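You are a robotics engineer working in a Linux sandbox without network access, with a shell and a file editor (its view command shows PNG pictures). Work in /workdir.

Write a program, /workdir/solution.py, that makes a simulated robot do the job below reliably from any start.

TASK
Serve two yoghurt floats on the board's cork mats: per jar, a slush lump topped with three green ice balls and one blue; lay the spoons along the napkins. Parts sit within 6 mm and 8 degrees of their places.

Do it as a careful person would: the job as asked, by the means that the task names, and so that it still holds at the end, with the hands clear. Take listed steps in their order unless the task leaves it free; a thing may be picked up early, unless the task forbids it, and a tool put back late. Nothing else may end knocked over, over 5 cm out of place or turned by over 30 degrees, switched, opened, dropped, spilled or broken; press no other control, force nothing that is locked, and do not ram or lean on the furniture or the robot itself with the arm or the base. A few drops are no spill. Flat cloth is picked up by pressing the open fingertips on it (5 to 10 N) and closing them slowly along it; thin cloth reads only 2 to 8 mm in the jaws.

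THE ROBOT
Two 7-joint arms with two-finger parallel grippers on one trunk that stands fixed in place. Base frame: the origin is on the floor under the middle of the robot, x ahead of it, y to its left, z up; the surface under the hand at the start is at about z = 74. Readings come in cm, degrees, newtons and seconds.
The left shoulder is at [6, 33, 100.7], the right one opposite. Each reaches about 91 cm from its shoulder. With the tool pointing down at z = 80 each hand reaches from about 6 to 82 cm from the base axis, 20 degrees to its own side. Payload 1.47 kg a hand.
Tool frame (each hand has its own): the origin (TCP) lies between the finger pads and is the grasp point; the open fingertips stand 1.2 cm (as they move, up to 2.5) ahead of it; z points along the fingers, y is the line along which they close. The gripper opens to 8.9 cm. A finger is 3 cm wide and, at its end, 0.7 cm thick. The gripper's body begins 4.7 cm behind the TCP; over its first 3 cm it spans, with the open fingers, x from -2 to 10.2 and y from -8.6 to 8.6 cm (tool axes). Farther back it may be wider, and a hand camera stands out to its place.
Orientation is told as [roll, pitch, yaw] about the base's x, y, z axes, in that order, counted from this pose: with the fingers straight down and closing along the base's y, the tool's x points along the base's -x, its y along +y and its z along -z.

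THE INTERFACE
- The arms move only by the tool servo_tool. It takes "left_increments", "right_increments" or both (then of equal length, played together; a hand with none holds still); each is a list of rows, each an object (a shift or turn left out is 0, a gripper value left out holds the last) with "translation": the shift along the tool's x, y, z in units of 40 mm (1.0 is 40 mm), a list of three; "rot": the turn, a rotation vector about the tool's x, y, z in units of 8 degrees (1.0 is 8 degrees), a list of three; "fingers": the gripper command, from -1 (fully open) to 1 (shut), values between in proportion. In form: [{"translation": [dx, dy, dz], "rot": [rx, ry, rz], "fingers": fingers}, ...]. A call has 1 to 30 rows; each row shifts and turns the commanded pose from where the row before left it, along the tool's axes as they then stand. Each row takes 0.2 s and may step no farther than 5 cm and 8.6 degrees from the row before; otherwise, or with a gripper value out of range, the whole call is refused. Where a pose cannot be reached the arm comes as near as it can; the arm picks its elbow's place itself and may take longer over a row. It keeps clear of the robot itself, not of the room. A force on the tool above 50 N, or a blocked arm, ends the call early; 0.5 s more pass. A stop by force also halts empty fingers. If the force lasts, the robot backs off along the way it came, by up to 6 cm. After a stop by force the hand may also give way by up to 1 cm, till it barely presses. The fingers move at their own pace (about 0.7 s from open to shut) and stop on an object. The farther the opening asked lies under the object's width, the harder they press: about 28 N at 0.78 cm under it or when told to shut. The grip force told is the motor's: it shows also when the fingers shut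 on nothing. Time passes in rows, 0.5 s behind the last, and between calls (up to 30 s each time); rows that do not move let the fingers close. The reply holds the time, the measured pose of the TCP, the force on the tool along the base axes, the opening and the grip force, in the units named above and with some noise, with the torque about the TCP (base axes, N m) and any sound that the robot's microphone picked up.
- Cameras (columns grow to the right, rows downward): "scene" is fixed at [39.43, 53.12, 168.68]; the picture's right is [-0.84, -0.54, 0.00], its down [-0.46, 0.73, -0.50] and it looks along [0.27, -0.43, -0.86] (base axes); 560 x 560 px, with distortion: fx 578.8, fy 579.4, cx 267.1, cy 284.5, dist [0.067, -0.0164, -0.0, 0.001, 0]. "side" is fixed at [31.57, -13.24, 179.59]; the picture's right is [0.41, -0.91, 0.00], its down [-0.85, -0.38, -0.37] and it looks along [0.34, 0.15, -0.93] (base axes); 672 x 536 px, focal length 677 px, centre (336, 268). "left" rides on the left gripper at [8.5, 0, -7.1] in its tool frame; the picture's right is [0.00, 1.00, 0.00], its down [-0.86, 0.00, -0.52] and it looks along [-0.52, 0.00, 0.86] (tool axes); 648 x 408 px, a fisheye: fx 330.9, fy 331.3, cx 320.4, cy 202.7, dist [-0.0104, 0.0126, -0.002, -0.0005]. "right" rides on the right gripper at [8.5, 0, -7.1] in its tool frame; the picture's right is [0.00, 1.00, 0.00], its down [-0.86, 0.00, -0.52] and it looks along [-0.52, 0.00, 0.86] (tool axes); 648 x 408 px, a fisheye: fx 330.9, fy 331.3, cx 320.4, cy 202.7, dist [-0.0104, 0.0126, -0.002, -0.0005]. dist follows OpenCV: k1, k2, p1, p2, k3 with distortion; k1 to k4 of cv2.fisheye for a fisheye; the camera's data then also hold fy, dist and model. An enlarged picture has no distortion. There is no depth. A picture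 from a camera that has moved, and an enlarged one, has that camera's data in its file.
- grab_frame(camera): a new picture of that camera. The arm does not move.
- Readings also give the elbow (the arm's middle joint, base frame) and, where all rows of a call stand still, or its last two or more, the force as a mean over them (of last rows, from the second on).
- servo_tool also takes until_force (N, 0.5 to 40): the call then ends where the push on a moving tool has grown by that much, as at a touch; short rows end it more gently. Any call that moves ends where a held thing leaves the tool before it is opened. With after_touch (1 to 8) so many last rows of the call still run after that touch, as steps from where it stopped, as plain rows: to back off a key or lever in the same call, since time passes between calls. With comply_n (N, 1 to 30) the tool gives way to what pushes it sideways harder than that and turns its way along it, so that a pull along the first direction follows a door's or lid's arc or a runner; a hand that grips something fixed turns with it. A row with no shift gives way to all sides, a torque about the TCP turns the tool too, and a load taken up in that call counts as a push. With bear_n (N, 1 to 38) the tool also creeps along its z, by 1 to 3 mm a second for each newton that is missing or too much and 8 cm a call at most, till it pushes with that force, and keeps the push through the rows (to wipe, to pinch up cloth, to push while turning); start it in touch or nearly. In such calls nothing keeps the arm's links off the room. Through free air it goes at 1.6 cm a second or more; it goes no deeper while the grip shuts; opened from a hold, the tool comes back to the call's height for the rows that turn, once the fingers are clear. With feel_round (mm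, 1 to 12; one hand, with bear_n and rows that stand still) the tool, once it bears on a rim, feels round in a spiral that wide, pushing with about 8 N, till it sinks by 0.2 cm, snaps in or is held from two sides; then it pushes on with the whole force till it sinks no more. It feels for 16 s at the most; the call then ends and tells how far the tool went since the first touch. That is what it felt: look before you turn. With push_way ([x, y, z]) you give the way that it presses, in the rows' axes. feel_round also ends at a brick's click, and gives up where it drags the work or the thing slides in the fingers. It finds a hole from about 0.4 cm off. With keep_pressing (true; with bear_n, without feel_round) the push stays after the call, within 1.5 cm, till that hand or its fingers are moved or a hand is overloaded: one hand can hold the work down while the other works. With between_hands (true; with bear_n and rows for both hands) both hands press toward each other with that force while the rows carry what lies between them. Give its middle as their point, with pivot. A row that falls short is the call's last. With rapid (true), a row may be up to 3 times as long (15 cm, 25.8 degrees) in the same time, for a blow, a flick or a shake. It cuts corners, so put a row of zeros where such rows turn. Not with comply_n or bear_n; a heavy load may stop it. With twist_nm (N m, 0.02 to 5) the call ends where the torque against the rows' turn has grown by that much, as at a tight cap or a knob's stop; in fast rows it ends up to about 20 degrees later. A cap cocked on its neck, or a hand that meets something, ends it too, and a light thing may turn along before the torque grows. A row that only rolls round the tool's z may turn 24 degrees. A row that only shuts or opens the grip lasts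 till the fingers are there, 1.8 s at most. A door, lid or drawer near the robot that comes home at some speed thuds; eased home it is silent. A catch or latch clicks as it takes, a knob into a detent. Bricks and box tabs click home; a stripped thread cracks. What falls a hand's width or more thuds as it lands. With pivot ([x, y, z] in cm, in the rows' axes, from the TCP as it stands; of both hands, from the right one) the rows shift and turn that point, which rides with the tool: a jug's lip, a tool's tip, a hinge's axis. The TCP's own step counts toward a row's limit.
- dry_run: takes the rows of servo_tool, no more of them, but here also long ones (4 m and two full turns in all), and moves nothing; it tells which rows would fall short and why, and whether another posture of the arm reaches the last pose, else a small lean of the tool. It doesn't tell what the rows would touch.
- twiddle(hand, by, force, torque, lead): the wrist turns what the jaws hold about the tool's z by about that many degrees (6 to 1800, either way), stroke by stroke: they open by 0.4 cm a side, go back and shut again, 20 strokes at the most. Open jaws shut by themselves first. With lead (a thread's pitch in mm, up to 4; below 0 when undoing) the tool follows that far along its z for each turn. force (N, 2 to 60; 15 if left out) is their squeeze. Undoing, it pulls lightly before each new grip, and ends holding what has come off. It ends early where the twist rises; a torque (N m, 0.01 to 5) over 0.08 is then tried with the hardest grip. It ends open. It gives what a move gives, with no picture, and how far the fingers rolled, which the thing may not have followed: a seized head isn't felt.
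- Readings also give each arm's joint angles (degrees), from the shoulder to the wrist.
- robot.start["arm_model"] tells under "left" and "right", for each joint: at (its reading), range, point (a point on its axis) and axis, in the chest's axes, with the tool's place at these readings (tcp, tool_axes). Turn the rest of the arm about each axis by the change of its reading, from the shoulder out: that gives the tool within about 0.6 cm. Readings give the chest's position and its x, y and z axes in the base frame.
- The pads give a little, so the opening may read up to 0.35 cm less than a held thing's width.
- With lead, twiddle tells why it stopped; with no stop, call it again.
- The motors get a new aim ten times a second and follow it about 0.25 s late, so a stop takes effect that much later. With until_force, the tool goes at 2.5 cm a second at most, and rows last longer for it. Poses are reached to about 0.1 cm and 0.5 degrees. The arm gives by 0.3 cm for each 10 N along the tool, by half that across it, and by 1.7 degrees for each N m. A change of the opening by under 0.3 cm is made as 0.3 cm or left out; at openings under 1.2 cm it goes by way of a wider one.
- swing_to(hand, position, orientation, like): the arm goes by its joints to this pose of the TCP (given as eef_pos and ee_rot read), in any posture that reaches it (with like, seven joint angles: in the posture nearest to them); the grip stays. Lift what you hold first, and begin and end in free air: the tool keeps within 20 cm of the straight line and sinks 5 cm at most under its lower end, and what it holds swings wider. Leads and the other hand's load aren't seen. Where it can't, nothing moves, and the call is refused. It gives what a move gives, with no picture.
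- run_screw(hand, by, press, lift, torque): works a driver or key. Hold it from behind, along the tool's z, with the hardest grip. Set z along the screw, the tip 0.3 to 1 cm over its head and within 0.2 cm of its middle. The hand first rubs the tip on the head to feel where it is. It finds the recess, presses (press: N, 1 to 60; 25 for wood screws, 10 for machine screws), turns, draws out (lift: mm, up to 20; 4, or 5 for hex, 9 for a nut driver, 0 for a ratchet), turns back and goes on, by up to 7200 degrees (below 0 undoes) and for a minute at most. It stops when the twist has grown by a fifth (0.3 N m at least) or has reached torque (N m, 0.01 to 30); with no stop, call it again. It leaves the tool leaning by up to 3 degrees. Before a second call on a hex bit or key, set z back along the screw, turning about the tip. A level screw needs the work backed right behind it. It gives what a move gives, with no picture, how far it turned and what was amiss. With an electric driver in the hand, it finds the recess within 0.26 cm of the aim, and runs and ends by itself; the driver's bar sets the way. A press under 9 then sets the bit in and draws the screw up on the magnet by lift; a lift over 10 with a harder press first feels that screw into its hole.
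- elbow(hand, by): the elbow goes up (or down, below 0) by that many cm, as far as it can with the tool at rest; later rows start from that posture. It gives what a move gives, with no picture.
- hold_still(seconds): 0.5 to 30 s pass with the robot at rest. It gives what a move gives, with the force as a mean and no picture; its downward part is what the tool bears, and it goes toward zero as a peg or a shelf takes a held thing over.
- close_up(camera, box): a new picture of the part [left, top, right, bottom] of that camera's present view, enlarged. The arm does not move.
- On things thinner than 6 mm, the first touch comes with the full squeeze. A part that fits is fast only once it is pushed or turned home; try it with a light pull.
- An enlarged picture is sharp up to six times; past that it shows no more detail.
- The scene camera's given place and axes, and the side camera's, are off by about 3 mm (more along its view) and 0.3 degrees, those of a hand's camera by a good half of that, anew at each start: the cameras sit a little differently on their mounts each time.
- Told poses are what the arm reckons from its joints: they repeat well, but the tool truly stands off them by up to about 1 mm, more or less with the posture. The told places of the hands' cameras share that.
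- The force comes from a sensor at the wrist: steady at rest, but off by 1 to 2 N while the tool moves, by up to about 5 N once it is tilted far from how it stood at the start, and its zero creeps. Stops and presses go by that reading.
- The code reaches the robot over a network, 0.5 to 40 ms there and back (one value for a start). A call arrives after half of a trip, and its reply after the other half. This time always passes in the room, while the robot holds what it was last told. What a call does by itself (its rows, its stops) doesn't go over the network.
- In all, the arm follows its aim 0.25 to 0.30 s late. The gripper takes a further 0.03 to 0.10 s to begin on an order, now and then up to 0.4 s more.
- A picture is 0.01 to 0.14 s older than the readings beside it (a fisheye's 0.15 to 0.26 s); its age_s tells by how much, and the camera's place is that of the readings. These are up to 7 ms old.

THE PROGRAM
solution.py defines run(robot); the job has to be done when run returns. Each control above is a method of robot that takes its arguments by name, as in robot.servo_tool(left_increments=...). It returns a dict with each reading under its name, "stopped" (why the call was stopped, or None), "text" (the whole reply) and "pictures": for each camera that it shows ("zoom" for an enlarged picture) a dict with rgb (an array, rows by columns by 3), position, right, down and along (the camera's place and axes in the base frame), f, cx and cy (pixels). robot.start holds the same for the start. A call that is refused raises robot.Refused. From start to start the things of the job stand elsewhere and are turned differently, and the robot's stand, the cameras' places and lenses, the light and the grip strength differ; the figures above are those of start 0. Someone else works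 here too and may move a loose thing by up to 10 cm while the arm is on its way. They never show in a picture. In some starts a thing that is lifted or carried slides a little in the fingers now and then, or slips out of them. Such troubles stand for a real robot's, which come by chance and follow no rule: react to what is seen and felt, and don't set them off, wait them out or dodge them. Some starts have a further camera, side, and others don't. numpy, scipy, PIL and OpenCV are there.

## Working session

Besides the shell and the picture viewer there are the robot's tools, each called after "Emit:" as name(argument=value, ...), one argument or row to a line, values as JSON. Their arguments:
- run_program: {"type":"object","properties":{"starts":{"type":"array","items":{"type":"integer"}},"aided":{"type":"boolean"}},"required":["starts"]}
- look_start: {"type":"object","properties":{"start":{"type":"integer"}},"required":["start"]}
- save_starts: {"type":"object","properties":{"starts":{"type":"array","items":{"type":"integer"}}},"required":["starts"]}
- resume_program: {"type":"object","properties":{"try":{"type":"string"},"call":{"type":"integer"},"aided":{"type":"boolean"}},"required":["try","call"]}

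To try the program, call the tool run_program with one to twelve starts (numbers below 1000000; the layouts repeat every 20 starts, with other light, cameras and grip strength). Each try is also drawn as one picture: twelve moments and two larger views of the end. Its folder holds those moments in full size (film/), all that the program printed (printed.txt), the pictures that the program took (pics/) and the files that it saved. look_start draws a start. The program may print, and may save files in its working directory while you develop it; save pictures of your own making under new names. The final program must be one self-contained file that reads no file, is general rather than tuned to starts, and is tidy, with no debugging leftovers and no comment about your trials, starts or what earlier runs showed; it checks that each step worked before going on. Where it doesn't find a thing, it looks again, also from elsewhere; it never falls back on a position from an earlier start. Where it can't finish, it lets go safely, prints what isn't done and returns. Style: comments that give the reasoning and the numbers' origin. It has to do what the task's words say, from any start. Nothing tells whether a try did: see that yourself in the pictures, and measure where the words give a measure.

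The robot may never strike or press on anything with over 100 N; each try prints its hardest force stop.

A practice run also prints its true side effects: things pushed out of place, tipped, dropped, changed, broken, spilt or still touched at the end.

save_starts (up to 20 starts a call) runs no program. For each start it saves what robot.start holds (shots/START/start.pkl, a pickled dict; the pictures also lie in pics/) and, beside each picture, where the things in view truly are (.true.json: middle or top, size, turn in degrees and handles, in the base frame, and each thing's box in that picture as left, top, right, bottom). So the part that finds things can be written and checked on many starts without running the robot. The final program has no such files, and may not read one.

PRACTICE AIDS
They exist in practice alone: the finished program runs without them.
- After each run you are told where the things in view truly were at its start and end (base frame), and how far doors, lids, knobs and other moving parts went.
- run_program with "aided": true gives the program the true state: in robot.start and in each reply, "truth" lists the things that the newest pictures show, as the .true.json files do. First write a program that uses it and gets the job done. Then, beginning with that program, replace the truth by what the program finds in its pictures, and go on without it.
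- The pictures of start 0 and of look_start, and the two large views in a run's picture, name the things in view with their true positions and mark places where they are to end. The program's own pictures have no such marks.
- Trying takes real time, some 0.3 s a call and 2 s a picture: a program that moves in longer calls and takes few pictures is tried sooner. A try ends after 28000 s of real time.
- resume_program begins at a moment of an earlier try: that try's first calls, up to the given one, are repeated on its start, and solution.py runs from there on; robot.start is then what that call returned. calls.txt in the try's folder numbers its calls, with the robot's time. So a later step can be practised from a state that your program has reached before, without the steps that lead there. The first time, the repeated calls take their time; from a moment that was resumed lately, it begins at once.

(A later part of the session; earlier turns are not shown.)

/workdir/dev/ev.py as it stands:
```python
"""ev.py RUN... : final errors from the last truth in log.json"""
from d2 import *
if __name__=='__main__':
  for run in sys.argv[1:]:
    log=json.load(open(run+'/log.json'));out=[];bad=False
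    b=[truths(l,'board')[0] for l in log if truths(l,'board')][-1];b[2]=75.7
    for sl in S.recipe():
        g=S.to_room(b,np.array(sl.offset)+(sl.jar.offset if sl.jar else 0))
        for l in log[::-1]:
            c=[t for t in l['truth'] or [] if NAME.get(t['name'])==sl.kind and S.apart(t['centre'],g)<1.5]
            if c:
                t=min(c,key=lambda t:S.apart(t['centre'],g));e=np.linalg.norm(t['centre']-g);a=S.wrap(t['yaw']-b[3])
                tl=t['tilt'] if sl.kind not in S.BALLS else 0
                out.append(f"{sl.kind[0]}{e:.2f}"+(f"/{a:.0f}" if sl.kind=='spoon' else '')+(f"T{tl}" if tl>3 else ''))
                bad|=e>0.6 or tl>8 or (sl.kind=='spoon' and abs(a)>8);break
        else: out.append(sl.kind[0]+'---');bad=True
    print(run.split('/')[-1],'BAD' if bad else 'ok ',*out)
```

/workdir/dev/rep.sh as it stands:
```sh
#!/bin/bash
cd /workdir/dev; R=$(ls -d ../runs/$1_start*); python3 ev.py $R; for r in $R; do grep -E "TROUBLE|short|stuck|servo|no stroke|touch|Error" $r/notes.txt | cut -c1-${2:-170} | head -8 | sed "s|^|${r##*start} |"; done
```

Emit:
run_program(
  starts=[700,721,742,763,784,805,826,847,868,889,910,937],
  aided=true,
)

```text
start 700: the program ran to its end; ended at 1193 s after 769 calls; force stops 0; side effects: none; picture: runs/046_start700/film.png
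truly, at the start (base frame, cm): serving board middle [72.7, 3.4, 74.9], turned 95.0 degrees; glass jar middle [70.4, 43.0, 78.6], turned -114.0 degrees; slush lump middle [56.8, 40.8, 75.7], turned -79.0 degrees; float spoon middle [76.9, -18.6, 76.1], turned -97.0 degrees; green ice ball middle [54.2, 3.0, 75.2], turned 37.0 degrees; green ice ball middle [52.5, -37.7, 75.2], turned 174.0 degrees; green ice ball middle [57.3, -3.5, 75.2], turned 18.0 degrees; blue ice ball middle [52.1, -6.5, 75.2], turned -139.0 degrees; glass jar middle [55.7, 18.6, 78.6], turned -150.0 degrees; slush lump middle [58.3, 33.0, 75.7], turned -79.0 degrees; float spoon middle [76.2, -23.8, 76.1], turned -97.0 degrees; green ice ball middle [59.5, 7.4, 75.2], turned 148.0 degrees; green ice ball middle [59.8, -10.2, 75.2], turned 175.0 degrees; green ice ball middle [66.6, -39.6, 75.2], turned -160.0 degrees; blue ice ball middle [40.4, -5.1, 75.2], turned -157.0 degrees; slush dish middle [57.6, 36.9, 74.4], turned -79.0 degrees
truly, at the end (base frame, cm): serving board middle [72.7, 3.4, 74.9], turned 95.0 degrees; glass jar middle [72.2, 8.4, 79.8], turned -144.0 degrees; slush lump middle [73.8, -7.3, 79.9], turned -81.0 degrees; float spoon middle [71.5, 16.4, 76.2], turned 95.0 degrees; green ice ball middle [70.9, 7.0, 82.4], turned 52.0 degrees; green ice ball middle [72.3, -6.3, 82.4], turned -179.0 degrees; green ice ball middle [72.8, -8.9, 82.4], turned -6.0 degrees; blue ice ball middle [75.0, -6.1, 82.4], turned -154.0 degrees; glass jar middle [73.9, -7.4, 79.8], turned -180.0 degrees; slush lump middle [72.1, 8.4, 79.9], turned -85.0 degrees; float spoon middle [73.1, 0.5, 76.2], turned 95.0 degrees; green ice ball middle [70.6, 9.5, 82.4], turned 162.0 degrees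; green ice ball middle [73.6, 7.1, 82.4], turned -154.0 degrees; green ice ball middle [75.3, -8.5, 82.4], turned -146.0 degrees; blue ice ball middle [73.3, 9.8, 82.4], turned -127.0 degrees; slush dish middle [57.6, 36.9, 74.4], turned -79.0 degrees
Both floats are served.

start 721: the program ran to its end; ended at 1122 s after 740 calls; force stops 0; side effects: none; picture: runs/046_start721/film.png
truly, at the start (base frame, cm): serving board middle [55.6, 6.2, 74.9], turned -85.0 degrees; glass jar middle [70.2, 34.4, 78.6], turned 3.0 degrees; slush lump middle [52.7, 38.7, 75.7], turned -94.0 degrees; float spoon middle [80.7, -15.7, 76.1], turned -92.0 degrees; green ice ball middle [64.8, -33.3, 75.2], turned -31.0 degrees; green ice ball middle [71.1, -4.5, 75.2], turned -13.0 degrees; green ice ball middle [67.4, -25.3, 75.2], turned 138.0 degrees; blue ice ball middle [42.5, -10.8, 75.2], turned 172.0 degrees; glass jar middle [72.3, 20.5, 78.6], turned 60.0 degrees; slush lump middle [52.1, 30.7, 75.7], turned -94.0 degrees; float spoon middle [80.5, -20.9, 76.1], turned -92.0 degrees; green ice ball middle [70.4, 4.5, 75.2], turned -37.0 degrees; green ice ball middle [69.7, -11.7, 75.2], turned 26.0 degrees; green ice ball middle [70.1, -16.8, 75.2], turned -82.0 degrees; blue ice ball middle [77.5, -35.0, 75.2], turned -4.0 degrees; ice ball mould middle [55.5, -24.0, 74.4], turned -90.0 degrees
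truly, at the end (base frame, cm): serving board middle [55.6, 6.2, 74.9], turned -85.0 degrees; glass jar middle [56.1, 1.2, 79.8], turned -29.0 degrees; slush lump middle [54.7, 16.9, 79.9], turned -133.0 degrees; float spoon middle [57.0, -6.7, 76.2], turned -84.0 degrees; green ice ball middle [55.7, 18.3, 82.4], turned 16.0 degrees; green ice ball middle [54.8, 2.5, 82.4], turned -11.0 degrees; green ice ball middle [55.9, 15.9, 82.4], turned 176.0 degrees; blue ice ball middle [53.6, 15.5, 82.4], turned -158.0 degrees; glass jar middle [54.6, 17.0, 79.8], turned 15.0 degrees; slush lump middle [56.1, 1.2, 79.9], turned -127.0 degrees; float spoon middle [55.5, 9.1, 76.2], turned -85.0 degrees; green ice ball middle [53.3, 18.3, 82.4], turned -19.0 degrees; green ice ball middle [57.3, 2.5, 82.4], turned -3.0 degrees; green ice ball middle [57.7, 0.1, 82.4], turned -69.0 degrees; blue ice ball middle [55.1, -0.1, 82.4], turned 27.0 degrees; slush dish middle [52.4, 34.7, 74.4], turned -94.0 degrees
Looking again: the jar is not where it was.
Both floats are served.

start 742: the program ran to its end; ended at 1047 s after 710 calls; force stops 0; side effects: none; picture: runs/046_start742/film.png
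truly, at the start (base frame, cm): serving board middle [65.3, 1.7, 74.9], turned -178.0 degrees; glass jar middle [61.3, 22.7, 78.6], turned -52.0 degrees; slush lump middle [37.6, 32.0, 75.7], turned -77.0 degrees; float spoon middle [75.5, -23.3, 76.1], turned -91.0 degrees; green ice ball middle [77.5, -10.4, 75.2], turned 55.0 degrees; green ice ball middle [69.7, -9.8, 75.2], turned 2.0 degrees; green ice ball middle [45.1, -33.2, 75.2], turned 90.0 degrees; blue ice ball middle [44.3, -4.3, 75.2], turned 120.0 degrees; glass jar middle [74.4, 24.4, 78.6], turned -44.0 degrees; slush lump middle [39.4, 24.3, 75.7], turned -77.0 degrees; float spoon middle [75.3, -28.5, 76.1], turned -91.0 degrees; green ice ball middle [46.1, -8.8, 75.2], turned -169.0 degrees; green ice ball middle [39.4, 10.9, 75.2], turned 152.0 degrees; green ice ball middle [41.2, -19.3, 75.2], turned -64.0 degrees; blue ice ball middle [62.8, -11.1, 75.2], turned 61.0 degrees; slush dish middle [38.5, 28.1, 74.4], turned -77.0 degrees
truly, at the end (base frame, cm): serving board middle [65.3, 1.7, 74.9], turned -178.0 degrees; glass jar middle [76.3, 2.1, 79.8], turned -68.0 degrees; slush lump middle [60.1, 1.5, 79.9], turned -106.0 degrees; float spoon middle [52.3, 1.3, 76.2], turned -178.0 degrees; green ice ball middle [61.5, 2.9, 82.4], turned 71.0 degrees; green ice ball middle [59.1, 0.1, 82.4], turned 0.0 degrees; green ice ball middle [61.5, 0.2, 82.4], turned 124.0 degrees; blue ice ball middle [75.2, 3.1, 82.4], turned 134.0 degrees; glass jar middle [60.3, 1.5, 79.8], turned -75.0 degrees; slush lump middle [76.5, 2.0, 79.9], turned -37.0 degrees; float spoon middle [68.3, 1.7, 76.2], turned -179.0 degrees; green ice ball middle [77.6, 3.4, 82.4], turned -125.0 degrees; green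 ice ball middle [77.7, 0.9, 82.4], turned 151.0 degrees; green ice ball middle [75.2, 0.6, 82.4], turned -43.0 degrees; blue ice ball middle [59.1, 2.5, 82.4], turned 76.0 degrees; slush dish middle [38.5, 28.1, 74.4], turned -77.0 degrees
Both floats are served.

start 763: the program ran to its end; ended at 901 s after 606 calls; force stops 0; side effects: none; picture: runs/046_start763/film.png
truly, at the start (base frame, cm): serving board middle [59.8, 4.4, 74.9], turned -92.0 degrees; glass jar middle [60.1, 30.2, 78.6], turned -101.0 degrees; slush lump middle [43.6, 30.7, 75.7], turned -95.0 degrees; float spoon middle [73.1, -20.2, 76.1], turned -104.0 degrees; green ice ball middle [41.2, -13.8, 75.2], turned -170.0 degrees; green ice ball middle [34.8, -18.7, 75.2], turned -136.0 degrees; green ice ball middle [83.4, -5.8, 75.2], turned 91.0 degrees; blue ice ball middle [40.3, -36.3, 75.2], turned 58.0 degrees; glass jar middle [76.8, 26.4, 78.6], turned -22.0 degrees; slush lump middle [42.9, 22.7, 75.7], turned -95.0 degrees; float spoon middle [71.8, -25.2, 76.1], turned -104.0 degrees; green ice ball middle [70.5, -4.4, 75.2], turned -51.0 degrees; green ice ball middle [42.2, 7.1, 75.2], turned 115.0 degrees; green ice ball middle [73.2, 14.6, 75.2], turned -105.0 degrees; blue ice ball middle [75.6, -7.7, 75.2], turned -71.0 degrees; slush dish middle [43.2, 26.7, 74.4], turned -95.0 degrees
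truly, at the end (base frame, cm): serving board middle [59.8, 4.4, 74.9], turned -92.0 degrees; glass jar middle [60.2, 15.3, 79.8], turned -116.0 degrees; slush lump middle [59.6, -0.6, 79.9], turned -128.0 degrees; float spoon middle [59.7, -8.6, 76.2], turned -91.0 degrees; green ice ball middle [59.0, 16.6, 82.4], turned -116.0 degrees; green ice ball middle [61.6, 16.7, 82.4], turned -90.0 degrees; green ice ball middle [58.5, 0.9, 82.4], turned 113.0 degrees; blue ice ball middle [59.1, 14.1, 82.4], turned 104.0 degrees; glass jar middle [59.8, -0.6, 79.8], turned -52.0 degrees; slush lump middle [60.2, 15.5, 79.9], turned -69.0 degrees; float spoon middle [60.0, 7.5, 76.2], turned -91.0 degrees; green ice ball middle [61.2, -1.9, 82.4], turned -4.0 degrees; green ice ball middle [61.7, 14.0, 82.4], turned 126.0 degrees; green ice ball middle [61.2, 0.8, 82.4], turned -118.0 degrees; blue ice ball middle [58.5, -1.7, 82.4], turned -57.0 degrees; slush dish middle [43.2, 26.7, 74.4], turned -95.0 degrees
Both floats are served.

start 784: the program ran to its end; ended at 864 s after 607 calls; force stops 0; side effects: none; picture: runs/046_start784/film.png
truly, at the start (base frame, cm): serving board middle [62.7, -0.4, 74.9], turned -3.0 degrees; glass jar middle [83.6, 37.1, 78.6], turned -130.0 degrees; slush lump middle [66.5, 35.9, 75.7], turned -98.0 degrees; float spoon middle [75.3, -20.5, 76.1], turned -87.0 degrees; green ice ball middle [54.3, -11.9, 75.2], turned 166.0 degrees; green ice ball middle [78.0, -11.7, 75.2], turned 133.0 degrees; green ice ball middle [55.8, -41.9, 75.2], turned 132.0 degrees; blue ice ball middle [47.7, -31.1, 75.2], turned 34.0 degrees; glass jar middle [78.9, 17.9, 78.6], turned -110.0 degrees; slush lump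 middle [65.4, 28.0, 75.7], turned -98.0 degrees; float spoon middle [75.6, -25.7, 76.1], turned -87.0 degrees; green ice ball middle [43.6, -22.3, 75.2], turned -130.0 degrees; green ice ball middle [40.4, -11.9, 75.2], turned -21.0 degrees; green ice ball middle [83.5, -33.4, 75.2], turned -52.0 degrees; blue ice ball middle [49.3, -25.2, 75.2], turned 14.0 degrees; ice ball mould middle [60.5, -24.0, 74.4], turned -90.0 degrees
truly, at the end (base frame, cm): serving board middle [62.7, -0.4, 74.9], turned -3.0 degrees; glass jar middle [67.8, -0.5, 79.8], turned -160.0 degrees; slush lump middle [51.7, 0.2, 79.9], turned -157.0 degrees; float spoon middle [59.8, -0.3, 76.2], turned -3.0 degrees; green ice ball middle [66.5, 0.8, 82.4], turned -179.0 degrees; green ice ball middle [66.2, -1.7, 82.4], turned -166.0 degrees; green ice ball middle [50.2, -1.0, 82.4], turned 179.0 degrees; blue ice ball middle [69.0, -1.5, 82.4], turned 64.0 degrees; glass jar middle [51.8, 0.2, 79.8], turned -124.0 degrees; slush lump middle [67.8, -0.5, 79.9], turned -124.0 degrees; float spoon middle [75.7, -1.0, 76.2], turned -2.0 degrees; green ice ball middle [50.4, 1.6, 82.4], turned -103.0 degrees; green ice ball middle [53.0, 1.4, 82.4], turned -23.0 degrees; green ice ball middle [69.1, 0.9, 82.4], turned -25.0 degrees; blue ice ball middle [52.7, -1.1, 82.4], turned 29.0 degrees
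Both floats are served.

start 805: the program ran to its end; ended at 1036 s after 681 calls; force stops 0; side effects: none; picture: runs/046_start805/film.png
truly, at the start (base frame, cm): serving board middle [58.0, 5.0, 74.9], turned -90.0 degrees; glass jar middle [76.2, 30.7, 78.6], turned 118.0 degrees; slush lump middle [51.0, 37.1, 75.7], turned -96.0 degrees; float spoon middle [73.9, -23.3, 76.1], turned -95.0 degrees; green ice ball middle [70.8, 2.6, 75.2], turned 158.0 degrees; green ice ball middle [78.9, -33.7, 75.2], turned 3.0 degrees; green ice ball middle [45.5, -1.5, 75.2], turned -21.0 degrees; blue ice ball middle [58.3, -38.3, 75.2], turned -29.0 degrees; glass jar middle [45.3, 9.3, 78.6], turned -179.0 degrees; slush lump middle [50.3, 29.2, 75.7], turned -96.0 degrees; float spoon middle [73.5, -28.4, 76.1], turned -95.0 degrees; green ice ball middle [42.6, -30.6, 75.2], turned -173.0 degrees; green ice ball middle [36.1, -21.4, 75.2], turned 99.0 degrees; green ice ball middle [42.1, -11.4, 75.2], turned -114.0 degrees; blue ice ball middle [35.7, -27.1, 75.2], turned -95.0 degrees; slush dish middle [50.7, 33.1, 74.4], turned -96.0 degrees
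truly, at the end (base frame, cm): serving board middle [58.0, 5.0, 74.9], turned -90.0 degrees; glass jar middle [58.0, 0.0, 79.8], turned 88.0 degrees; slush lump middle [58.1, 16.1, 79.9], turned -135.0 degrees; float spoon middle [58.1, 8.0, 76.2], turned -90.0 degrees; green ice ball middle [59.2, -1.2, 82.4], turned 138.0 degrees; green ice ball middle [56.7, 1.5, 82.4], turned 103.0 degrees; green ice ball middle [59.6, 14.9, 82.4], turned 2.0 degrees; blue ice ball middle [56.8, -1.1, 82.4], turned 1.0 degrees; glass jar middle [58.0, 16.0, 79.8], turned -164.0 degrees; slush lump middle [58.2, 0.0, 79.9], turned -129.0 degrees; float spoon middle [58.2, -8.0, 76.2], turned -90.0 degrees; green ice ball middle [59.2, 1.5, 82.4], turned -143.0 degrees; green ice ball middle [59.5, 17.4, 82.4], turned 135.0 degrees; green ice ball middle [56.7, 17.4, 82.4], turned -78.0 degrees; blue ice ball middle [57.0, 15.0, 82.4], turned -49.0 degrees; slush dish middle [50.7, 33.1, 74.4], turned -96.0 degrees
Both floats are served.

start 826: the program ran to its end; ended at 996 s after 675 calls; force stops 0; side effects: none; picture: runs/046_start826/film.png
truly, at the start (base frame, cm): serving board middle [43.5, 2.9, 74.9], turned 10.0 degrees; glass jar middle [57.3, 42.0, 78.6], turned -148.0 degrees; slush lump middle [58.8, 28.7, 75.7], turned -54.0 degrees; float spoon middle [70.8, -23.1, 76.1], turned -81.0 degrees; green ice ball middle [66.9, -8.2, 75.2], turned -153.0 degrees; green ice ball middle [51.1, -11.8, 75.2], turned 31.0 degrees; green ice ball middle [33.7, -27.9, 75.2], turned -101.0 degrees; blue ice ball middle [48.9, -42.2, 75.2], turned 130.0 degrees; glass jar middle [75.9, 15.7, 78.6], turned 85.0 degrees; slush lump middle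 [63.5, 22.2, 75.7], turned -54.0 degrees; float spoon middle [71.7, -28.2, 76.1], turned -81.0 degrees; green ice ball middle [44.5, -21.5, 75.2], turned -67.0 degrees; green ice ball middle [51.4, -31.1, 75.7], turned -2.0 degrees; green ice ball middle [73.7, -14.5, 75.2], turned -89.0 degrees; blue ice ball middle [61.1, -46.7, 75.2], turned -144.0 degrees; slush dish middle [61.1, 25.5, 74.4], turned -54.0 degrees
truly, at the end (base frame, cm): serving board middle [43.5, 2.9, 74.9], turned 10.0 degrees; glass jar middle [32.6, 1.0, 79.8], turned 153.0 degrees; slush lump middle [48.3, 3.9, 79.9], turned -76.0 degrees; float spoon middle [40.6, 2.4, 76.2], turned 10.0 degrees; green ice ball middle [31.4, -0.5, 82.4], turned -122.0 degrees; green ice ball middle [31.1, 2.1, 82.4], turned 27.0 degrees; green ice ball middle [33.5, 2.4, 82.4], turned -85.0 degrees; blue ice ball middle [49.7, 2.8, 82.4], turned 175.0 degrees; glass jar middle [48.4, 3.8, 79.8], turned 70.0 degrees; slush lump middle [32.6, 1.0, 79.9], turned -86.0 degrees; float spoon middle [56.3, 5.3, 76.2], turned 10.0 degrees; green ice ball middle [46.7, 4.9, 82.4], turned -22.0 degrees; green ice ball middle [47.1, 2.3, 82.4], turned 44.0 degrees; green ice ball middle [49.3, 5.1, 82.4], turned -64.0 degrees; blue ice ball middle [34.1, -0.1, 82.4], turned -84.0 degrees; ice ball mould middle [53.7, -28.8, 74.4], turned -86.0 degrees
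Both floats are served.

start 847: the program ran to its end; ended at 974 s after 671 calls; force stops 0; side effects: none; picture: runs/046_start847/film.png
truly, at the start (base frame, cm): serving board middle [58.0, 10.0, 74.9], turned -90.0 degrees; glass jar middle [75.1, 45.6, 78.6], turned 17.0 degrees; slush lump middle [52.0, 44.0, 75.7], turned -80.0 degrees; float spoon middle [73.7, -20.1, 76.1], turned -98.0 degrees; green ice ball middle [47.2, -3.9, 75.2], turned -84.0 degrees; green ice ball middle [47.2, 19.7, 75.2], turned 46.0 degrees; green ice ball middle [42.7, -33.6, 75.2], turned -124.0 degrees; blue ice ball middle [44.6, -11.0, 75.2], turned -85.0 degrees; glass jar middle [72.2, 11.3, 78.6], turned -56.0 degrees; slush lump middle [53.4, 36.1, 75.7], turned -80.0 degrees; float spoon middle [73.0, -25.2, 76.1], turned -98.0 degrees; green ice ball middle [76.0, 2.3, 75.2], turned -157.0 degrees; green ice ball middle [44.6, -28.4, 75.2], turned 172.0 degrees; green ice ball middle [63.9, -34.3, 75.2], turned -8.0 degrees; blue ice ball middle [70.5, -1.0, 75.2], turned 173.0 degrees; ice ball mould middle [55.5, -19.0, 74.4], turned -90.0 degrees
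truly, at the end (base frame, cm): serving board middle [58.0, 10.0, 74.9], turned -90.0 degrees; glass jar middle [58.1, 4.9, 79.8], turned -28.0 degrees; slush lump middle [57.8, 20.9, 79.9], turned -132.0 degrees; float spoon middle [58.1, -3.0, 76.2], turned -90.0 degrees; green ice ball middle [59.4, 22.3, 82.4], turned -84.0 degrees; green ice ball middle [59.4, 19.6, 82.4], turned 67.0 degrees; green ice ball middle [59.5, 3.7, 82.4], turned -93.0 degrees; blue ice ball middle [56.8, 19.7, 82.4], turned -55.0 degrees; glass jar middle [58.0, 20.9, 79.8], turned -56.0 degrees; slush lump middle [58.2, 5.0, 79.9], turned -99.0 degrees; float spoon middle [58.1, 13.1, 76.2], turned -89.0 degrees; green ice ball middle [56.8, 6.2, 82.4], turned -157.0 degrees; green ice ball middle [59.3, 6.1, 82.4], turned 168.0 degrees; green ice ball middle [56.7, 22.4, 82.4], turned 42.0 degrees; blue ice ball middle [56.8, 3.8, 82.4], turned 173.0 degrees; slush dish middle [52.7, 40.0, 74.4], turned -80.0 degrees
Looking again: the jar is not where it was.
Both floats are served.

start 868: the program ran to its end; ended at 976 s after 667 calls; force stops 0; side effects: none; picture: runs/046_start868/film.png
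truly, at the start (base frame, cm): serving board middle [58.0, -5.0, 74.9], turned -90.0 degrees; glass jar middle [69.2, 38.9, 78.6], turned -95.0 degrees; slush lump middle [55.0, 31.1, 75.7], turned -117.0 degrees; float spoon middle [70.1, -30.6, 76.1], turned -86.0 degrees; green ice ball middle [72.7, -43.7, 75.2], turned 72.0 degrees; green ice ball middle [34.9, -34.6, 75.2], turned -172.0 degrees; green ice ball middle [37.7, -3.8, 75.2], turned 130.0 degrees; blue ice ball middle [77.3, -8.9, 75.2], turned 167.0 degrees; glass jar middle [72.9, 11.5, 78.6], turned 125.0 degrees; slush lump middle [51.4, 23.9, 75.7], turned -117.0 degrees; float spoon middle [70.5, -35.7, 76.1], turned -86.0 degrees; green ice ball middle [45.3, -9.9, 75.2], turned -115.0 degrees; green ice ball middle [42.5, -34.1, 75.2], turned 149.0 degrees; green ice ball middle [43.9, -26.4, 75.2], turned 55.0 degrees; blue ice ball middle [73.2, -15.2, 75.2], turned 142.0 degrees; ice ball mould middle [55.5, -34.0, 74.4], turned -90.0 degrees
truly, at the end (base frame, cm): serving board middle [58.0, -5.0, 74.9], turned -90.0 degrees; glass jar middle [58.0, 6.0, 79.8], turned -126.0 degrees; slush lump middle [58.0, 6.0, 79.9], turned -164.0 degrees; float spoon middle [58.1, -18.0, 76.2], turned -90.0 degrees; green ice ball middle [59.5, -11.2, 82.4], turned 98.0 degrees; green ice ball middle [56.8, -8.7, 82.4], turned -154.0 degrees; green ice ball middle [59.5, 4.8, 82.4], turned 140.0 degrees; blue ice ball middle [57.0, -11.1, 82.4], turned -178.0 degrees; glass jar middle [58.1, -10.0, 79.8], turned 94.0 degrees; slush lump middle [58.1, -9.9, 79.9], turned -144.0 degrees; float spoon middle [58.2, -2.0, 76.2], turned -90.0 degrees; green ice ball middle [59.5, 7.3, 82.4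], turned -97.0 degrees; green ice ball middle [56.8, 7.3, 82.4], turned -166.0 degrees; green ice ball middle [59.3, -8.7, 82.4], turned 70.0 degrees; blue ice ball middle [56.8, 4.9, 82.4], turned 157.0 degrees; ice ball mould middle [55.5, -34.0, 74.4], turned -90.0 degrees
Both floats are served.

start 889: the program ran to its end; ended at 1383 s after 930 calls; force stops 0; side effects: none; picture: runs/046_start889/film.png
truly, at the start (base frame, cm): serving board middle [61.5, -1.6, 74.9], turned -97.0 degrees; glass jar middle [82.7, 17.2, 78.6], turned 86.0 degrees; slush lump middle [56.2, 30.4, 75.7], turned -125.0 degrees; float spoon middle [71.4, -26.4, 76.1], turned -87.0 degrees; green ice ball middle [39.4, -9.7, 75.2], turned -155.0 degrees; green ice ball middle [50.0, -44.8, 75.2], turned -50.0 degrees; green ice ball middle [31.0, -21.4, 75.2], turned 159.0 degrees; blue ice ball middle [49.7, 7.0, 75.2], turned -97.0 degrees; glass jar middle [84.1, 31.7, 78.6], turned 138.0 degrees; slush lump middle [51.7, 23.9, 75.7], turned -125.0 degrees; float spoon middle [71.6, -31.6, 76.1], turned -87.0 degrees; green ice ball middle [44.7, -18.5, 75.2], turned -91.0 degrees; green ice ball middle [76.0, -19.0, 75.2], turned 168.0 degrees; green ice ball middle [59.7, -43.2, 75.2], turned -35.0 degrees; blue ice ball middle [45.7, -34.8, 75.2], turned -89.0 degrees; ice ball mould middle [55.5, -29.0, 74.4], turned -90.0 degrees
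truly, at the end (base frame, cm): serving board middle [61.6, -1.5, 74.9], turned -97.0 degrees; glass jar middle [61.0, -6.4, 79.8], turned 71.0 degrees; slush lump middle [62.8, 9.3, 79.9], turned -144.0 degrees; float spoon middle [61.9, 1.4, 76.2], turned -96.0 degrees; green ice ball middle [61.8, 11.0, 82.4], turned -124.0 degrees; green ice ball middle [62.5, -5.1, 82.4], turned -13.0 degrees; green ice ball middle [64.2, 10.4, 82.4], turned -156.0 degrees; blue ice ball middle [61.5, 8.3, 82.4], turned -95.0 degrees; glass jar middle [62.8, 9.4, 79.8], turned 107.0 degrees; slush lump middle [61.1, -6.4, 79.9], turned -136.0 degrees; float spoon middle [60.2, -14.4, 76.2], turned -96.0 degrees; green ice ball middle [63.9, 8.0, 82.4], turned -60.0 degrees; green ice ball middle [60.0, -5.1, 82.4], turned -176.0 degrees; green ice ball middle [62.2, -7.8, 82.4], turned 0.0 degrees; blue ice ball middle [59.7, -7.5, 82.4], turned -55.0 degrees; slush dish middle [53.9, 27.1, 74.4], turned -125.0 degrees
Looking again: the green is not where it was.
Both floats are served.

start 910: the program ran to its end; ended at 1912 s after 1269 calls; force stops 0; side effects: none; picture: runs/046_start910/film.png
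truly, at the start (base frame, cm): serving board middle [45.7, 7.6, 74.9], turned 162.0 degrees; glass jar middle [64.9, 31.0, 78.6], turned -108.0 degrees; slush lump middle [48.6, 40.3, 75.7], turned -89.0 degrees; float spoon middle [71.0, -20.9, 76.1], turned -108.0 degrees; green ice ball middle [77.7, -9.9, 75.2], turned -34.0 degrees; green ice ball middle [58.8, -7.6, 75.2], turned -159.0 degrees; green ice ball middle [50.6, -39.2, 75.2], turned 55.0 degrees; blue ice ball middle [69.2, -2.5, 75.2], turned 178.0 degrees; glass jar middle [72.3, 15.6, 78.6], turned 160.0 degrees; slush lump middle [48.7, 32.3, 75.7], turned -89.0 degrees; float spoon middle [69.4, -25.8, 76.1], turned -108.0 degrees; green ice ball middle [49.1, -7.8, 75.2], turned 8.0 degrees; green ice ball middle [72.5, -7.8, 75.2], turned -36.0 degrees; green ice ball middle [78.0, -32.6, 75.2], turned 129.0 degrees; blue ice ball middle [70.5, -14.0, 75.2], turned 167.0 degrees; ice ball mould middle [55.5, -24.0, 74.4], turned -90.0 degrees
truly, at the end (base frame, cm): serving board middle [45.7, 7.6, 74.9], turned 162.0 degrees; glass jar middle [56.1, 4.1, 79.8], turned -138.0 degrees; slush lump middle [56.8, 4.9, 79.9], turned 94.0 degrees; float spoon middle [48.5, 6.5, 76.2], turned 162.0 degrees; green ice ball middle [42.9, 9.8, 82.4], turned 16.0 degrees; green ice ball middle [57.7, 5.0, 82.4], turned -125.0 degrees; green ice ball middle [54.5, 2.7, 81.4], turned 144.0 degrees; blue ice ball middle [40.3, 10.5, 82.4], turned -167.0 degrees; glass jar middle [41.0, 9.1, 79.8], turned 145.0 degrees; slush lump middle [41.0, 9.1, 79.9], turned -111.0 degrees; float spoon middle [33.2, 11.4, 76.2], turned 162.0 degrees; green ice ball middle [57.1, 2.3, 82.2], turned 5.0 degrees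; green ice ball middle [41.8, 7.3, 82.4], turned -5.0 degrees; green ice ball middle [39.4, 8.0, 82.4], turned -172.0 degrees; blue ice ball middle [55.3, 6.0, 82.4], turned 176.0 degrees; slush dish middle [48.7, 36.3, 74.4], turned -89.0 degrees
Not done: green ball in jar 1

start 937: the program ran to its end; ended at 3420 s after 2210 calls; force stops 0; side effects: none; picture: runs/046_start937/film.png
truly, at the start (base frame, cm): serving board middle [64.3, -7.0, 74.9], turned 5.0 degrees; glass jar middle [83.3, 30.5, 78.6], turned 162.0 degrees; slush lump middle [47.5, 26.6, 75.7], turned -51.0 degrees; float spoon middle [71.2, -31.0, 76.1], turned -110.0 degrees; green ice ball middle [77.0, -43.7, 75.2], turned -101.0 degrees; green ice ball middle [62.1, -45.6, 75.2], turned -14.0 degrees; green ice ball middle [53.1, -35.2, 75.7], turned -86.0 degrees; blue ice ball middle [78.9, -22.1, 75.2], turned -140.0 degrees; glass jar middle [76.1, 11.4, 78.6], turned 36.0 degrees; slush lump middle [52.6, 20.4, 75.7], turned -51.0 degrees; float spoon middle [69.4, -35.9, 76.1], turned -110.0 degrees; green ice ball middle [39.4, -35.3, 75.2], turned 41.0 degrees; green ice ball middle [66.8, -20.8, 75.2], turned -18.0 degrees; green ice ball middle [35.8, -45.2, 75.2], turned 19.0 degrees; blue ice ball middle [33.8, -27.9, 75.2], turned 107.0 degrees; ice ball mould middle [55.6, -33.1, 74.4], turned -90.0 degrees
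truly, at the end (base frame, cm): serving board middle [65.6, -6.8, 74.9], turned 6.0 degrees; glass jar middle [70.7, -6.2, 79.8], turned 133.0 degrees; slush lump middle [70.3, -7.2, 79.9], turned -162.0 degrees; float spoon middle [62.6, -7.0, 76.2], turned 7.0 degrees; green ice ball middle [72.3, -4.8, 81.5], turned -17.0 degrees; green ice ball middle [70.1, -4.1, 81.7], turned 14.0 degrees; green ice ball middle [69.4, -7.4, 82.4], turned -79.0 degrees; blue ice ball middle [72.6, -7.0, 82.3], turned -134.0 degrees; glass jar middle [54.8, -8.0, 79.8], turned 7.0 degrees; slush lump middle [54.7, -7.9, 79.9], turned -156.0 degrees; float spoon middle [78.5, -5.3, 76.2], turned 0.0 degrees; green ice ball middle [55.8, -6.5, 82.4], turned 70.0 degrees; green ice ball middle [53.4, -6.9, 82.4], turned -5.0 degrees; green ice ball middle [53.7, -9.4, 82.4], turned 68.0 degrees; blue ice ball middle [56.0, -9.1, 82.4], turned 123.0 degrees; ice ball mould middle [55.6, -33.1, 74.4], turned -90.0 degrees
Looking again: the blue does not show between the fingers.
Not done: lump in jar 1, lump in jar 2, green ball in jar 2, blue ball in jar 2, spoon 2
```

```bash
cd /workdir; dev/rep.sh 046 130; echo; sed -n '/plan lump in jar 1/,/plan green ball in jar 2/p' runs/046_start910/notes.txt | cut -c1-175 | grep -vE " rim | inhand " | head -70
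```

```text
046_start700 ok  j0.29 j0.07 l0.29 l0.17 g0.25 g0.15 g0.36 b0.26 g0.26 g0.34 g0.17 b0.12 s0.26/0 s0.07/0
046_start721 ok  j0.16 j0.07 l0.26 l0.07 g0.19 g0.16 g0.03 b0.34 g0.16 g0.34 g0.19 b0.18 s0.12/0 s0.17/1
046_start742 ok  j0.02 j0.03 l0.22 l0.20 g0.14 g0.24 g0.14 b0.24 g0.16 g0.16 g0.11 b0.21 s0.01/-1 s0.15/0
046_start763 ok  j0.09 j0.17 l0.11 l0.03 g0.20 g0.36 g0.06 b0.21 g0.38 g0.40 g0.24 b0.16 s0.11/1 s0.25/1
046_start784 ok  j0.09 j0.19 l0.03 l0.19 g0.21 g0.07 g0.23 b0.17 g0.18 g0.42 g0.24 b0.47 s0.18/0 s0.02/1
046_start805 ok  j0.00 j0.00 l0.14 l0.20 g0.33 g0.40 g0.19 b0.32 g0.28 g0.03 g0.29 b0.13 s0.00/0 s0.10/0
046_start826 ok  j0.07 j0.04 l0.07 l0.18 g0.19 g0.16 g0.28 b0.10 g0.34 g0.14 g0.34 b0.14 s0.11/0 s0.05/0
046_start847 ok  j0.10 j0.14 l0.22 l0.20 g0.19 g0.25 g0.19 b0.08 g0.15 g0.29 g0.03 b0.03 s0.10/1 s0.00/0
046_start868 ok  j0.00 j0.10 l0.00 l0.14 g0.29 g0.28 g0.08 b0.13 g0.11 g0.28 g0.08 b0.26 s0.10/0 s0.00/0
046_start889 ok  j0.14 j0.06 l0.18 l0.13 g0.13 g0.12 g0.23 b0.09 g0.33 g0.15 g0.07 b0.08 s0.18/1 s0.09/1
046_start910 BAD j0.12 j0.07 l0.95T180 l0.07 g0.44 g1.24 g0.01 b0.27 g0.31 g0.36 g0.43 b0.23 s0.08/0 s0.16/0
046_start937 BAD j0.15 j0.15 l0.06 l0.96T180 g0.09 g0.12 g0.17 b0.06 g1.56 g1.11 g0.24 b0.78 s0.02/1 s0.05/-6
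721 TROUBLE the jar is not where it was
847 TROUBLE the jar is not where it was
889 TROUBLE the green is not where it was
910 [49 t612] no stroke False -0.6 [-0.5  0.5  0.4]
910 [50 t630] no stroke False -0.6 [-0.2  0.2  0.1]
910 [51 t646] no stroke False -0.6 [-0.4  0.4  0.6]
910 [52 t662] no stroke False -0.6 [-0.5  0.4  0.4]
910 [53 t684] no stroke False -0.6 [-0.3  0.5  0. ]
910 [54 t700] no stroke False -0.6 [-0.5  0.5  0.1]
910 [55 t716] no stroke False -0.6 [-0.3  0.5  0.2]
910 [56 t733] no stroke False -0.6 [-0.1  0.7 -0.1]
937 TROUBLE the blue does not show between the fingers
937 [95 t1173] no stroke False -0.6 [-0.4 -1.   1.2]
937 [101 t1304] no stroke False -0.6 [-1.2 -1.   0.1]
937 [102 t1322] no stroke False -0.6 [-1.  -0.8  0.8]
937 [103 t1339] no stroke False -0.6 [-1.1 -1.  -0.1]
937 [104 t1356] no stroke False -0.6 [-1.2 -0.8 -0.1]
937 [288 t3059] no stroke False -0.6 [-0.1 -0.5  0.2]
937 [289 t3080] no stroke False -0.6 [-0.1 -0.4  0.2]

[18 t153] plan lump in jar 1 left [48.59 40.28 75.75  0.06] 0.0 45.0 0.0 -0.06
[20 t169] took [48.52 40.3  75.75  0.01] [-0.01  0.    2.19] 4.81 6.3
[21 t185] aim [ 0.02 -0.01  4.97] [0. 0.] []
[21 t185] release [ 56.18   4.07  86.96 -30.     0.     0.1 ] 4.81 6.5 [ 0.   0.3 -0.1]
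[22 t191] stock [-0.12 -0.68] off 0.69 [(np.float64(230.45330656280927), 90.0)]
[22 t191] topple (array([ 55.52,   2.85,  86.54, -44.96,  32.  ,  -8.  ]), array([ 57.3 ,   5.01,  86.54, -44.96,  32.  ,  -8.  ]))
[22 t211] stroke [-44.96  32.    -8.  ] [1.78 2.16 0.  ] -0.23 1.1 2.4 [0.2 0.1 3.5]
[23 t216] stock [ 0.1  -0.38] off 0.39 [(np.float64(229.42736811464889), 90.0)]
[23 t216] topple (array([ 55.67,   3.32,  86.51, -74.96,  32.  ,  -8.  ]), array([ 57.49,   5.45,  86.51, -74.96,  32.  ,  -8.  ]))
[23 t237] stroke [-74.96  32.    -8.  ] [1.82 2.13 0.  ] -0.21 0.4 1.9 [-0.8  0.   5. ]
[24 t242] stock [-0.27  0.4 ] off 0.48 []
[24 t262] stroke [-74.97   0.     0.  ] [ 0.25 -0.4   0.  ] -0.03 0.7 2.1 [-0.7  1.   3. ]
[25 t267] stock [-0.03  0.13] off 0.13 []
[25 t267] plan lump in jar 2 left [48.74 32.3  75.75  0.06] 0.0 0.0 0.0 -0.0
[27 t282] took [48.73 32.3  75.75  0.03] [-0.07  0.    2.23] 4.81 6.2
[28 t296] aim [-0.02  0.02  4.93] [0. 0.] []
[28 t296] release [ 41.04   9.03  86.96 -29.9    0.2    0.1 ] 4.81 6.8 [-0.2  0.2  0.1]
[29 t302] stock [-0.09  0.33] off 0.34 []
[29 t317] stroke [-34.38   0.     0.  ] [ 0.1  -0.35  0.  ] -0.04 0.3 2.2 [-0.3  0.9  3.6]
[30 t322] stock [-0.05  0.03] off 0.06 []
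[30 t322] plan green ball in jar 1 left [49.09 -7.79 75.2   0.  ] None 315.0 0.0 -0.0
[32 t337] took [49.11 -7.94 75.2   0.03] [-0.06  0.    1.66] 2.29 0.2
[33 t348] aim [ 0.69 -1.31  5.62] [ 0.66 -1.32] []
[33 t348] release [ 56.92   2.79  87.08 -29.9    0.     0.1 ] 2.29 0.6 [-0.3  0.2  0.1]
[34 t361] stock [-0.01  0.12] [ 0.67 -1.33] off 0.12 0.25 []
[34 t377] stroke [-44.96  -8.     0.  ] [ 0.5 -1.   0. ] -0.12 0.7 1.3 [-0.7  0.3  0.8]
[35 t382] stock [-0.04  0.1 ] [ 0.99 -1.83] off 0.11 0.35 []
[35 t382] plan green ball in jar 1 right [ 50.61 -39.22  75.2   -0.01] None 345.0 0.0 -0.0
[37 t401] took [ 50.66 -39.29  75.2    0.02] [0.   0.   1.68] 2.31 0.0
[38 t415] aim [-1.35 -0.56  5.67] [-1.36 -0.56] [2.71]
[38 t415] release [54.79  3.59 87.15 30.2   0.3   0.1 ] 2.31 0.4 [-0.2 -0.2  0.8]
[39 t421] stock [-0.    0.05] [ 0.97 -1.82] [-1.37 -0.57] off 0.05 0.34 0.28 []
[39 t441] stroke [36.55  8.    0.  ] [-0.7 -1.1  0. ] -0.19 1.2 1.3 [-0.2 -0.1  1.6]
[40 t446] stock [-0.    0.02] [ 0.98 -1.84] [-1.61 -1.09] off 0.02 0.35 0.32 []
[40 t446] plan green ball in jar 1 left [58.73 -7.45 75.2  -0.02] None 300.0 0.0 -0.06
[42 t466] took [58.84 -7.71 75.2   0.  ] [0.06 0.   1.7 ] 2.31 0.8
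[43 t479] aim [1.12 0.97 5.64] [1.12 0.94] [2.74, 3.4]
[43 t479] release [ 57.24   5.12  87.14 -29.8    0.    -0.1 ] 2.31 0.5 [-0.5  0.3  0.1]
[44 t492] stock [0.02 0.11] [ 0.98 -1.82] [-1.6 -1.1] [1.04 1.07] off 0.11 0.34 0.32 0.58 []
[44 t508] stroke [30.04 -8.    0.  ] [ 1.5 -0.5  0. ] -0.22 0.6 0.6 [-0.6  0.5  1. ]
[45 t513] stock [0.04 0.11] [ 0.98 -1.81] [-1.52 -1.25] [1.74 0.79] off 0.12 0.33 0.47 0.19 []
[45 t528] stroke [30.02  0.    0.  ] [-0.4  0.3  0. ] -0.15 0.8 1.1 [-0.3  0.5  0.6]
[46 t533] stock [0.04 0.13] [ 0.98 -1.87] [-1.51 -1.22] [1.77 0.83] off 0.13 0.38 0.43 0.23 []
[46 t552] stroke [30.01  0.    0.  ] [-0.4  0.2  0. ] -0.14 0.1 0.0 [-0.4  0.3  0. ]
[47 t557] stock [0.03 0.13] [ 0.99 -1.8 ] [-1.47 -1.26] [1.77 0.84] off 0.13 0.33 0.48 0.24 []
[47 t576] stroke [30.02  0.    0.  ] [-0.5  0.3  0. ] -0.27 -0.2 -0.3 [-0.5  0.4 -0.2]
[48 t581] stock [0.03 0.11] [ 0.98 -1.83] [-1.52 -1.33] [1.74 0.83] off 0.11 0.34 0.54 0.2 []
[48 t595] stroke [30.03  0.    0.  ] [-0.4  0.4  0. ] -0.37 0.3 0.3 [-0.2  0.3  0.1]
[49 t600] stock [0.03 0.1 ] [ 0.98 -1.83] [-1.53 -1.35] [1.74 0.84] off 0.11 0.35 0.56 0.21 []
[49 t612] no stroke False -0.6 [-0.5  0.5  0.4]
[50 t616] stock [0.02 0.11] [ 0.97 -1.83] [-1.55 -1.38] [1.74 0.89] off 0.11 0.34 0.59 0.22 []
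[50 t630] no stroke False -0.6 [-0.2  0.2  0.1]
[51 t634] stock [0.07 0.09] [ 0.98 -1.83] [-1.55 -1.34] [1.73 0.9 ] off 0.11 0.35 0.56 0.22 []
[51 t646] no stroke False -0.6 [-0.4  0.4  0.6]
[52 t650] stock [0.05 0.14] [ 0.97 -1.83] [-1.54 -1.36] [1.73 0.89] off 0.14 0.34 0.57 0.22 []
[52 t662] no stroke False -0.6 [-0.5  0.4  0.4]
[53 t667] stock [0.07 0.12] [ 0.97 -1.83] [-1.55 -1.35] [1.74 0.88] off 0.13 0.34 0.56 0.22 []
[53 t684] no stroke False -0.6 [-0.3  0.5  0. ]
[54 t688] stock [0.06 0.1 ] [ 0.98 -1.83] [-1.55 -1.37] [1.73 0.89] off 0.11 0.34 0.58 0.21 []
[54 t700] no stroke False -0.6 [-0.5  0.5  0.1]
[55 t705] stock [0.07 0.1 ] [ 0.97 -1.83] [-1.54 -1.36] [1.73 0.9 ] off 0.12 0.34 0.57 0.22 []
[55 t716] no stroke False -0.6 [-0.3  0.5  0.2]
[56 t721] stock [0.05 0.12] [ 0.98 -1.82] [-1.55 -1.35] [1.74 0.9 ] off 0.14 0.34 0.56 0.23 []
[56 t733] no stroke False -0.6 [-0.1  0.7 -0.1]
[57 t737] stock [0.05 0.13] [ 0.97 -1.82] [-1.55 -1.37] [1.74 0.89] off 0.14 0.33 0.59 0.22 []
[57 t749] no stroke False -0.6 [0.  0.4 0.7]
[58 t753] stock [0.06 0.08] [ 0.97 -1.82] [-1.55 -1.36] [1.74 0.9 ] off 0.1 0.34 0.58 0.22 []
[58 t765] no stroke False -0.6 [-0.3  0.6  0. ]
[59 t770] stock [0.04 0.11] [ 0.97 -1.81] [-1.55 -1.36] [1.74 0.89] off 0.12 0.33 0.58 0.22 []
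[59 t787] no stroke False -0.6 [-0.7  0.5  0. ]
```

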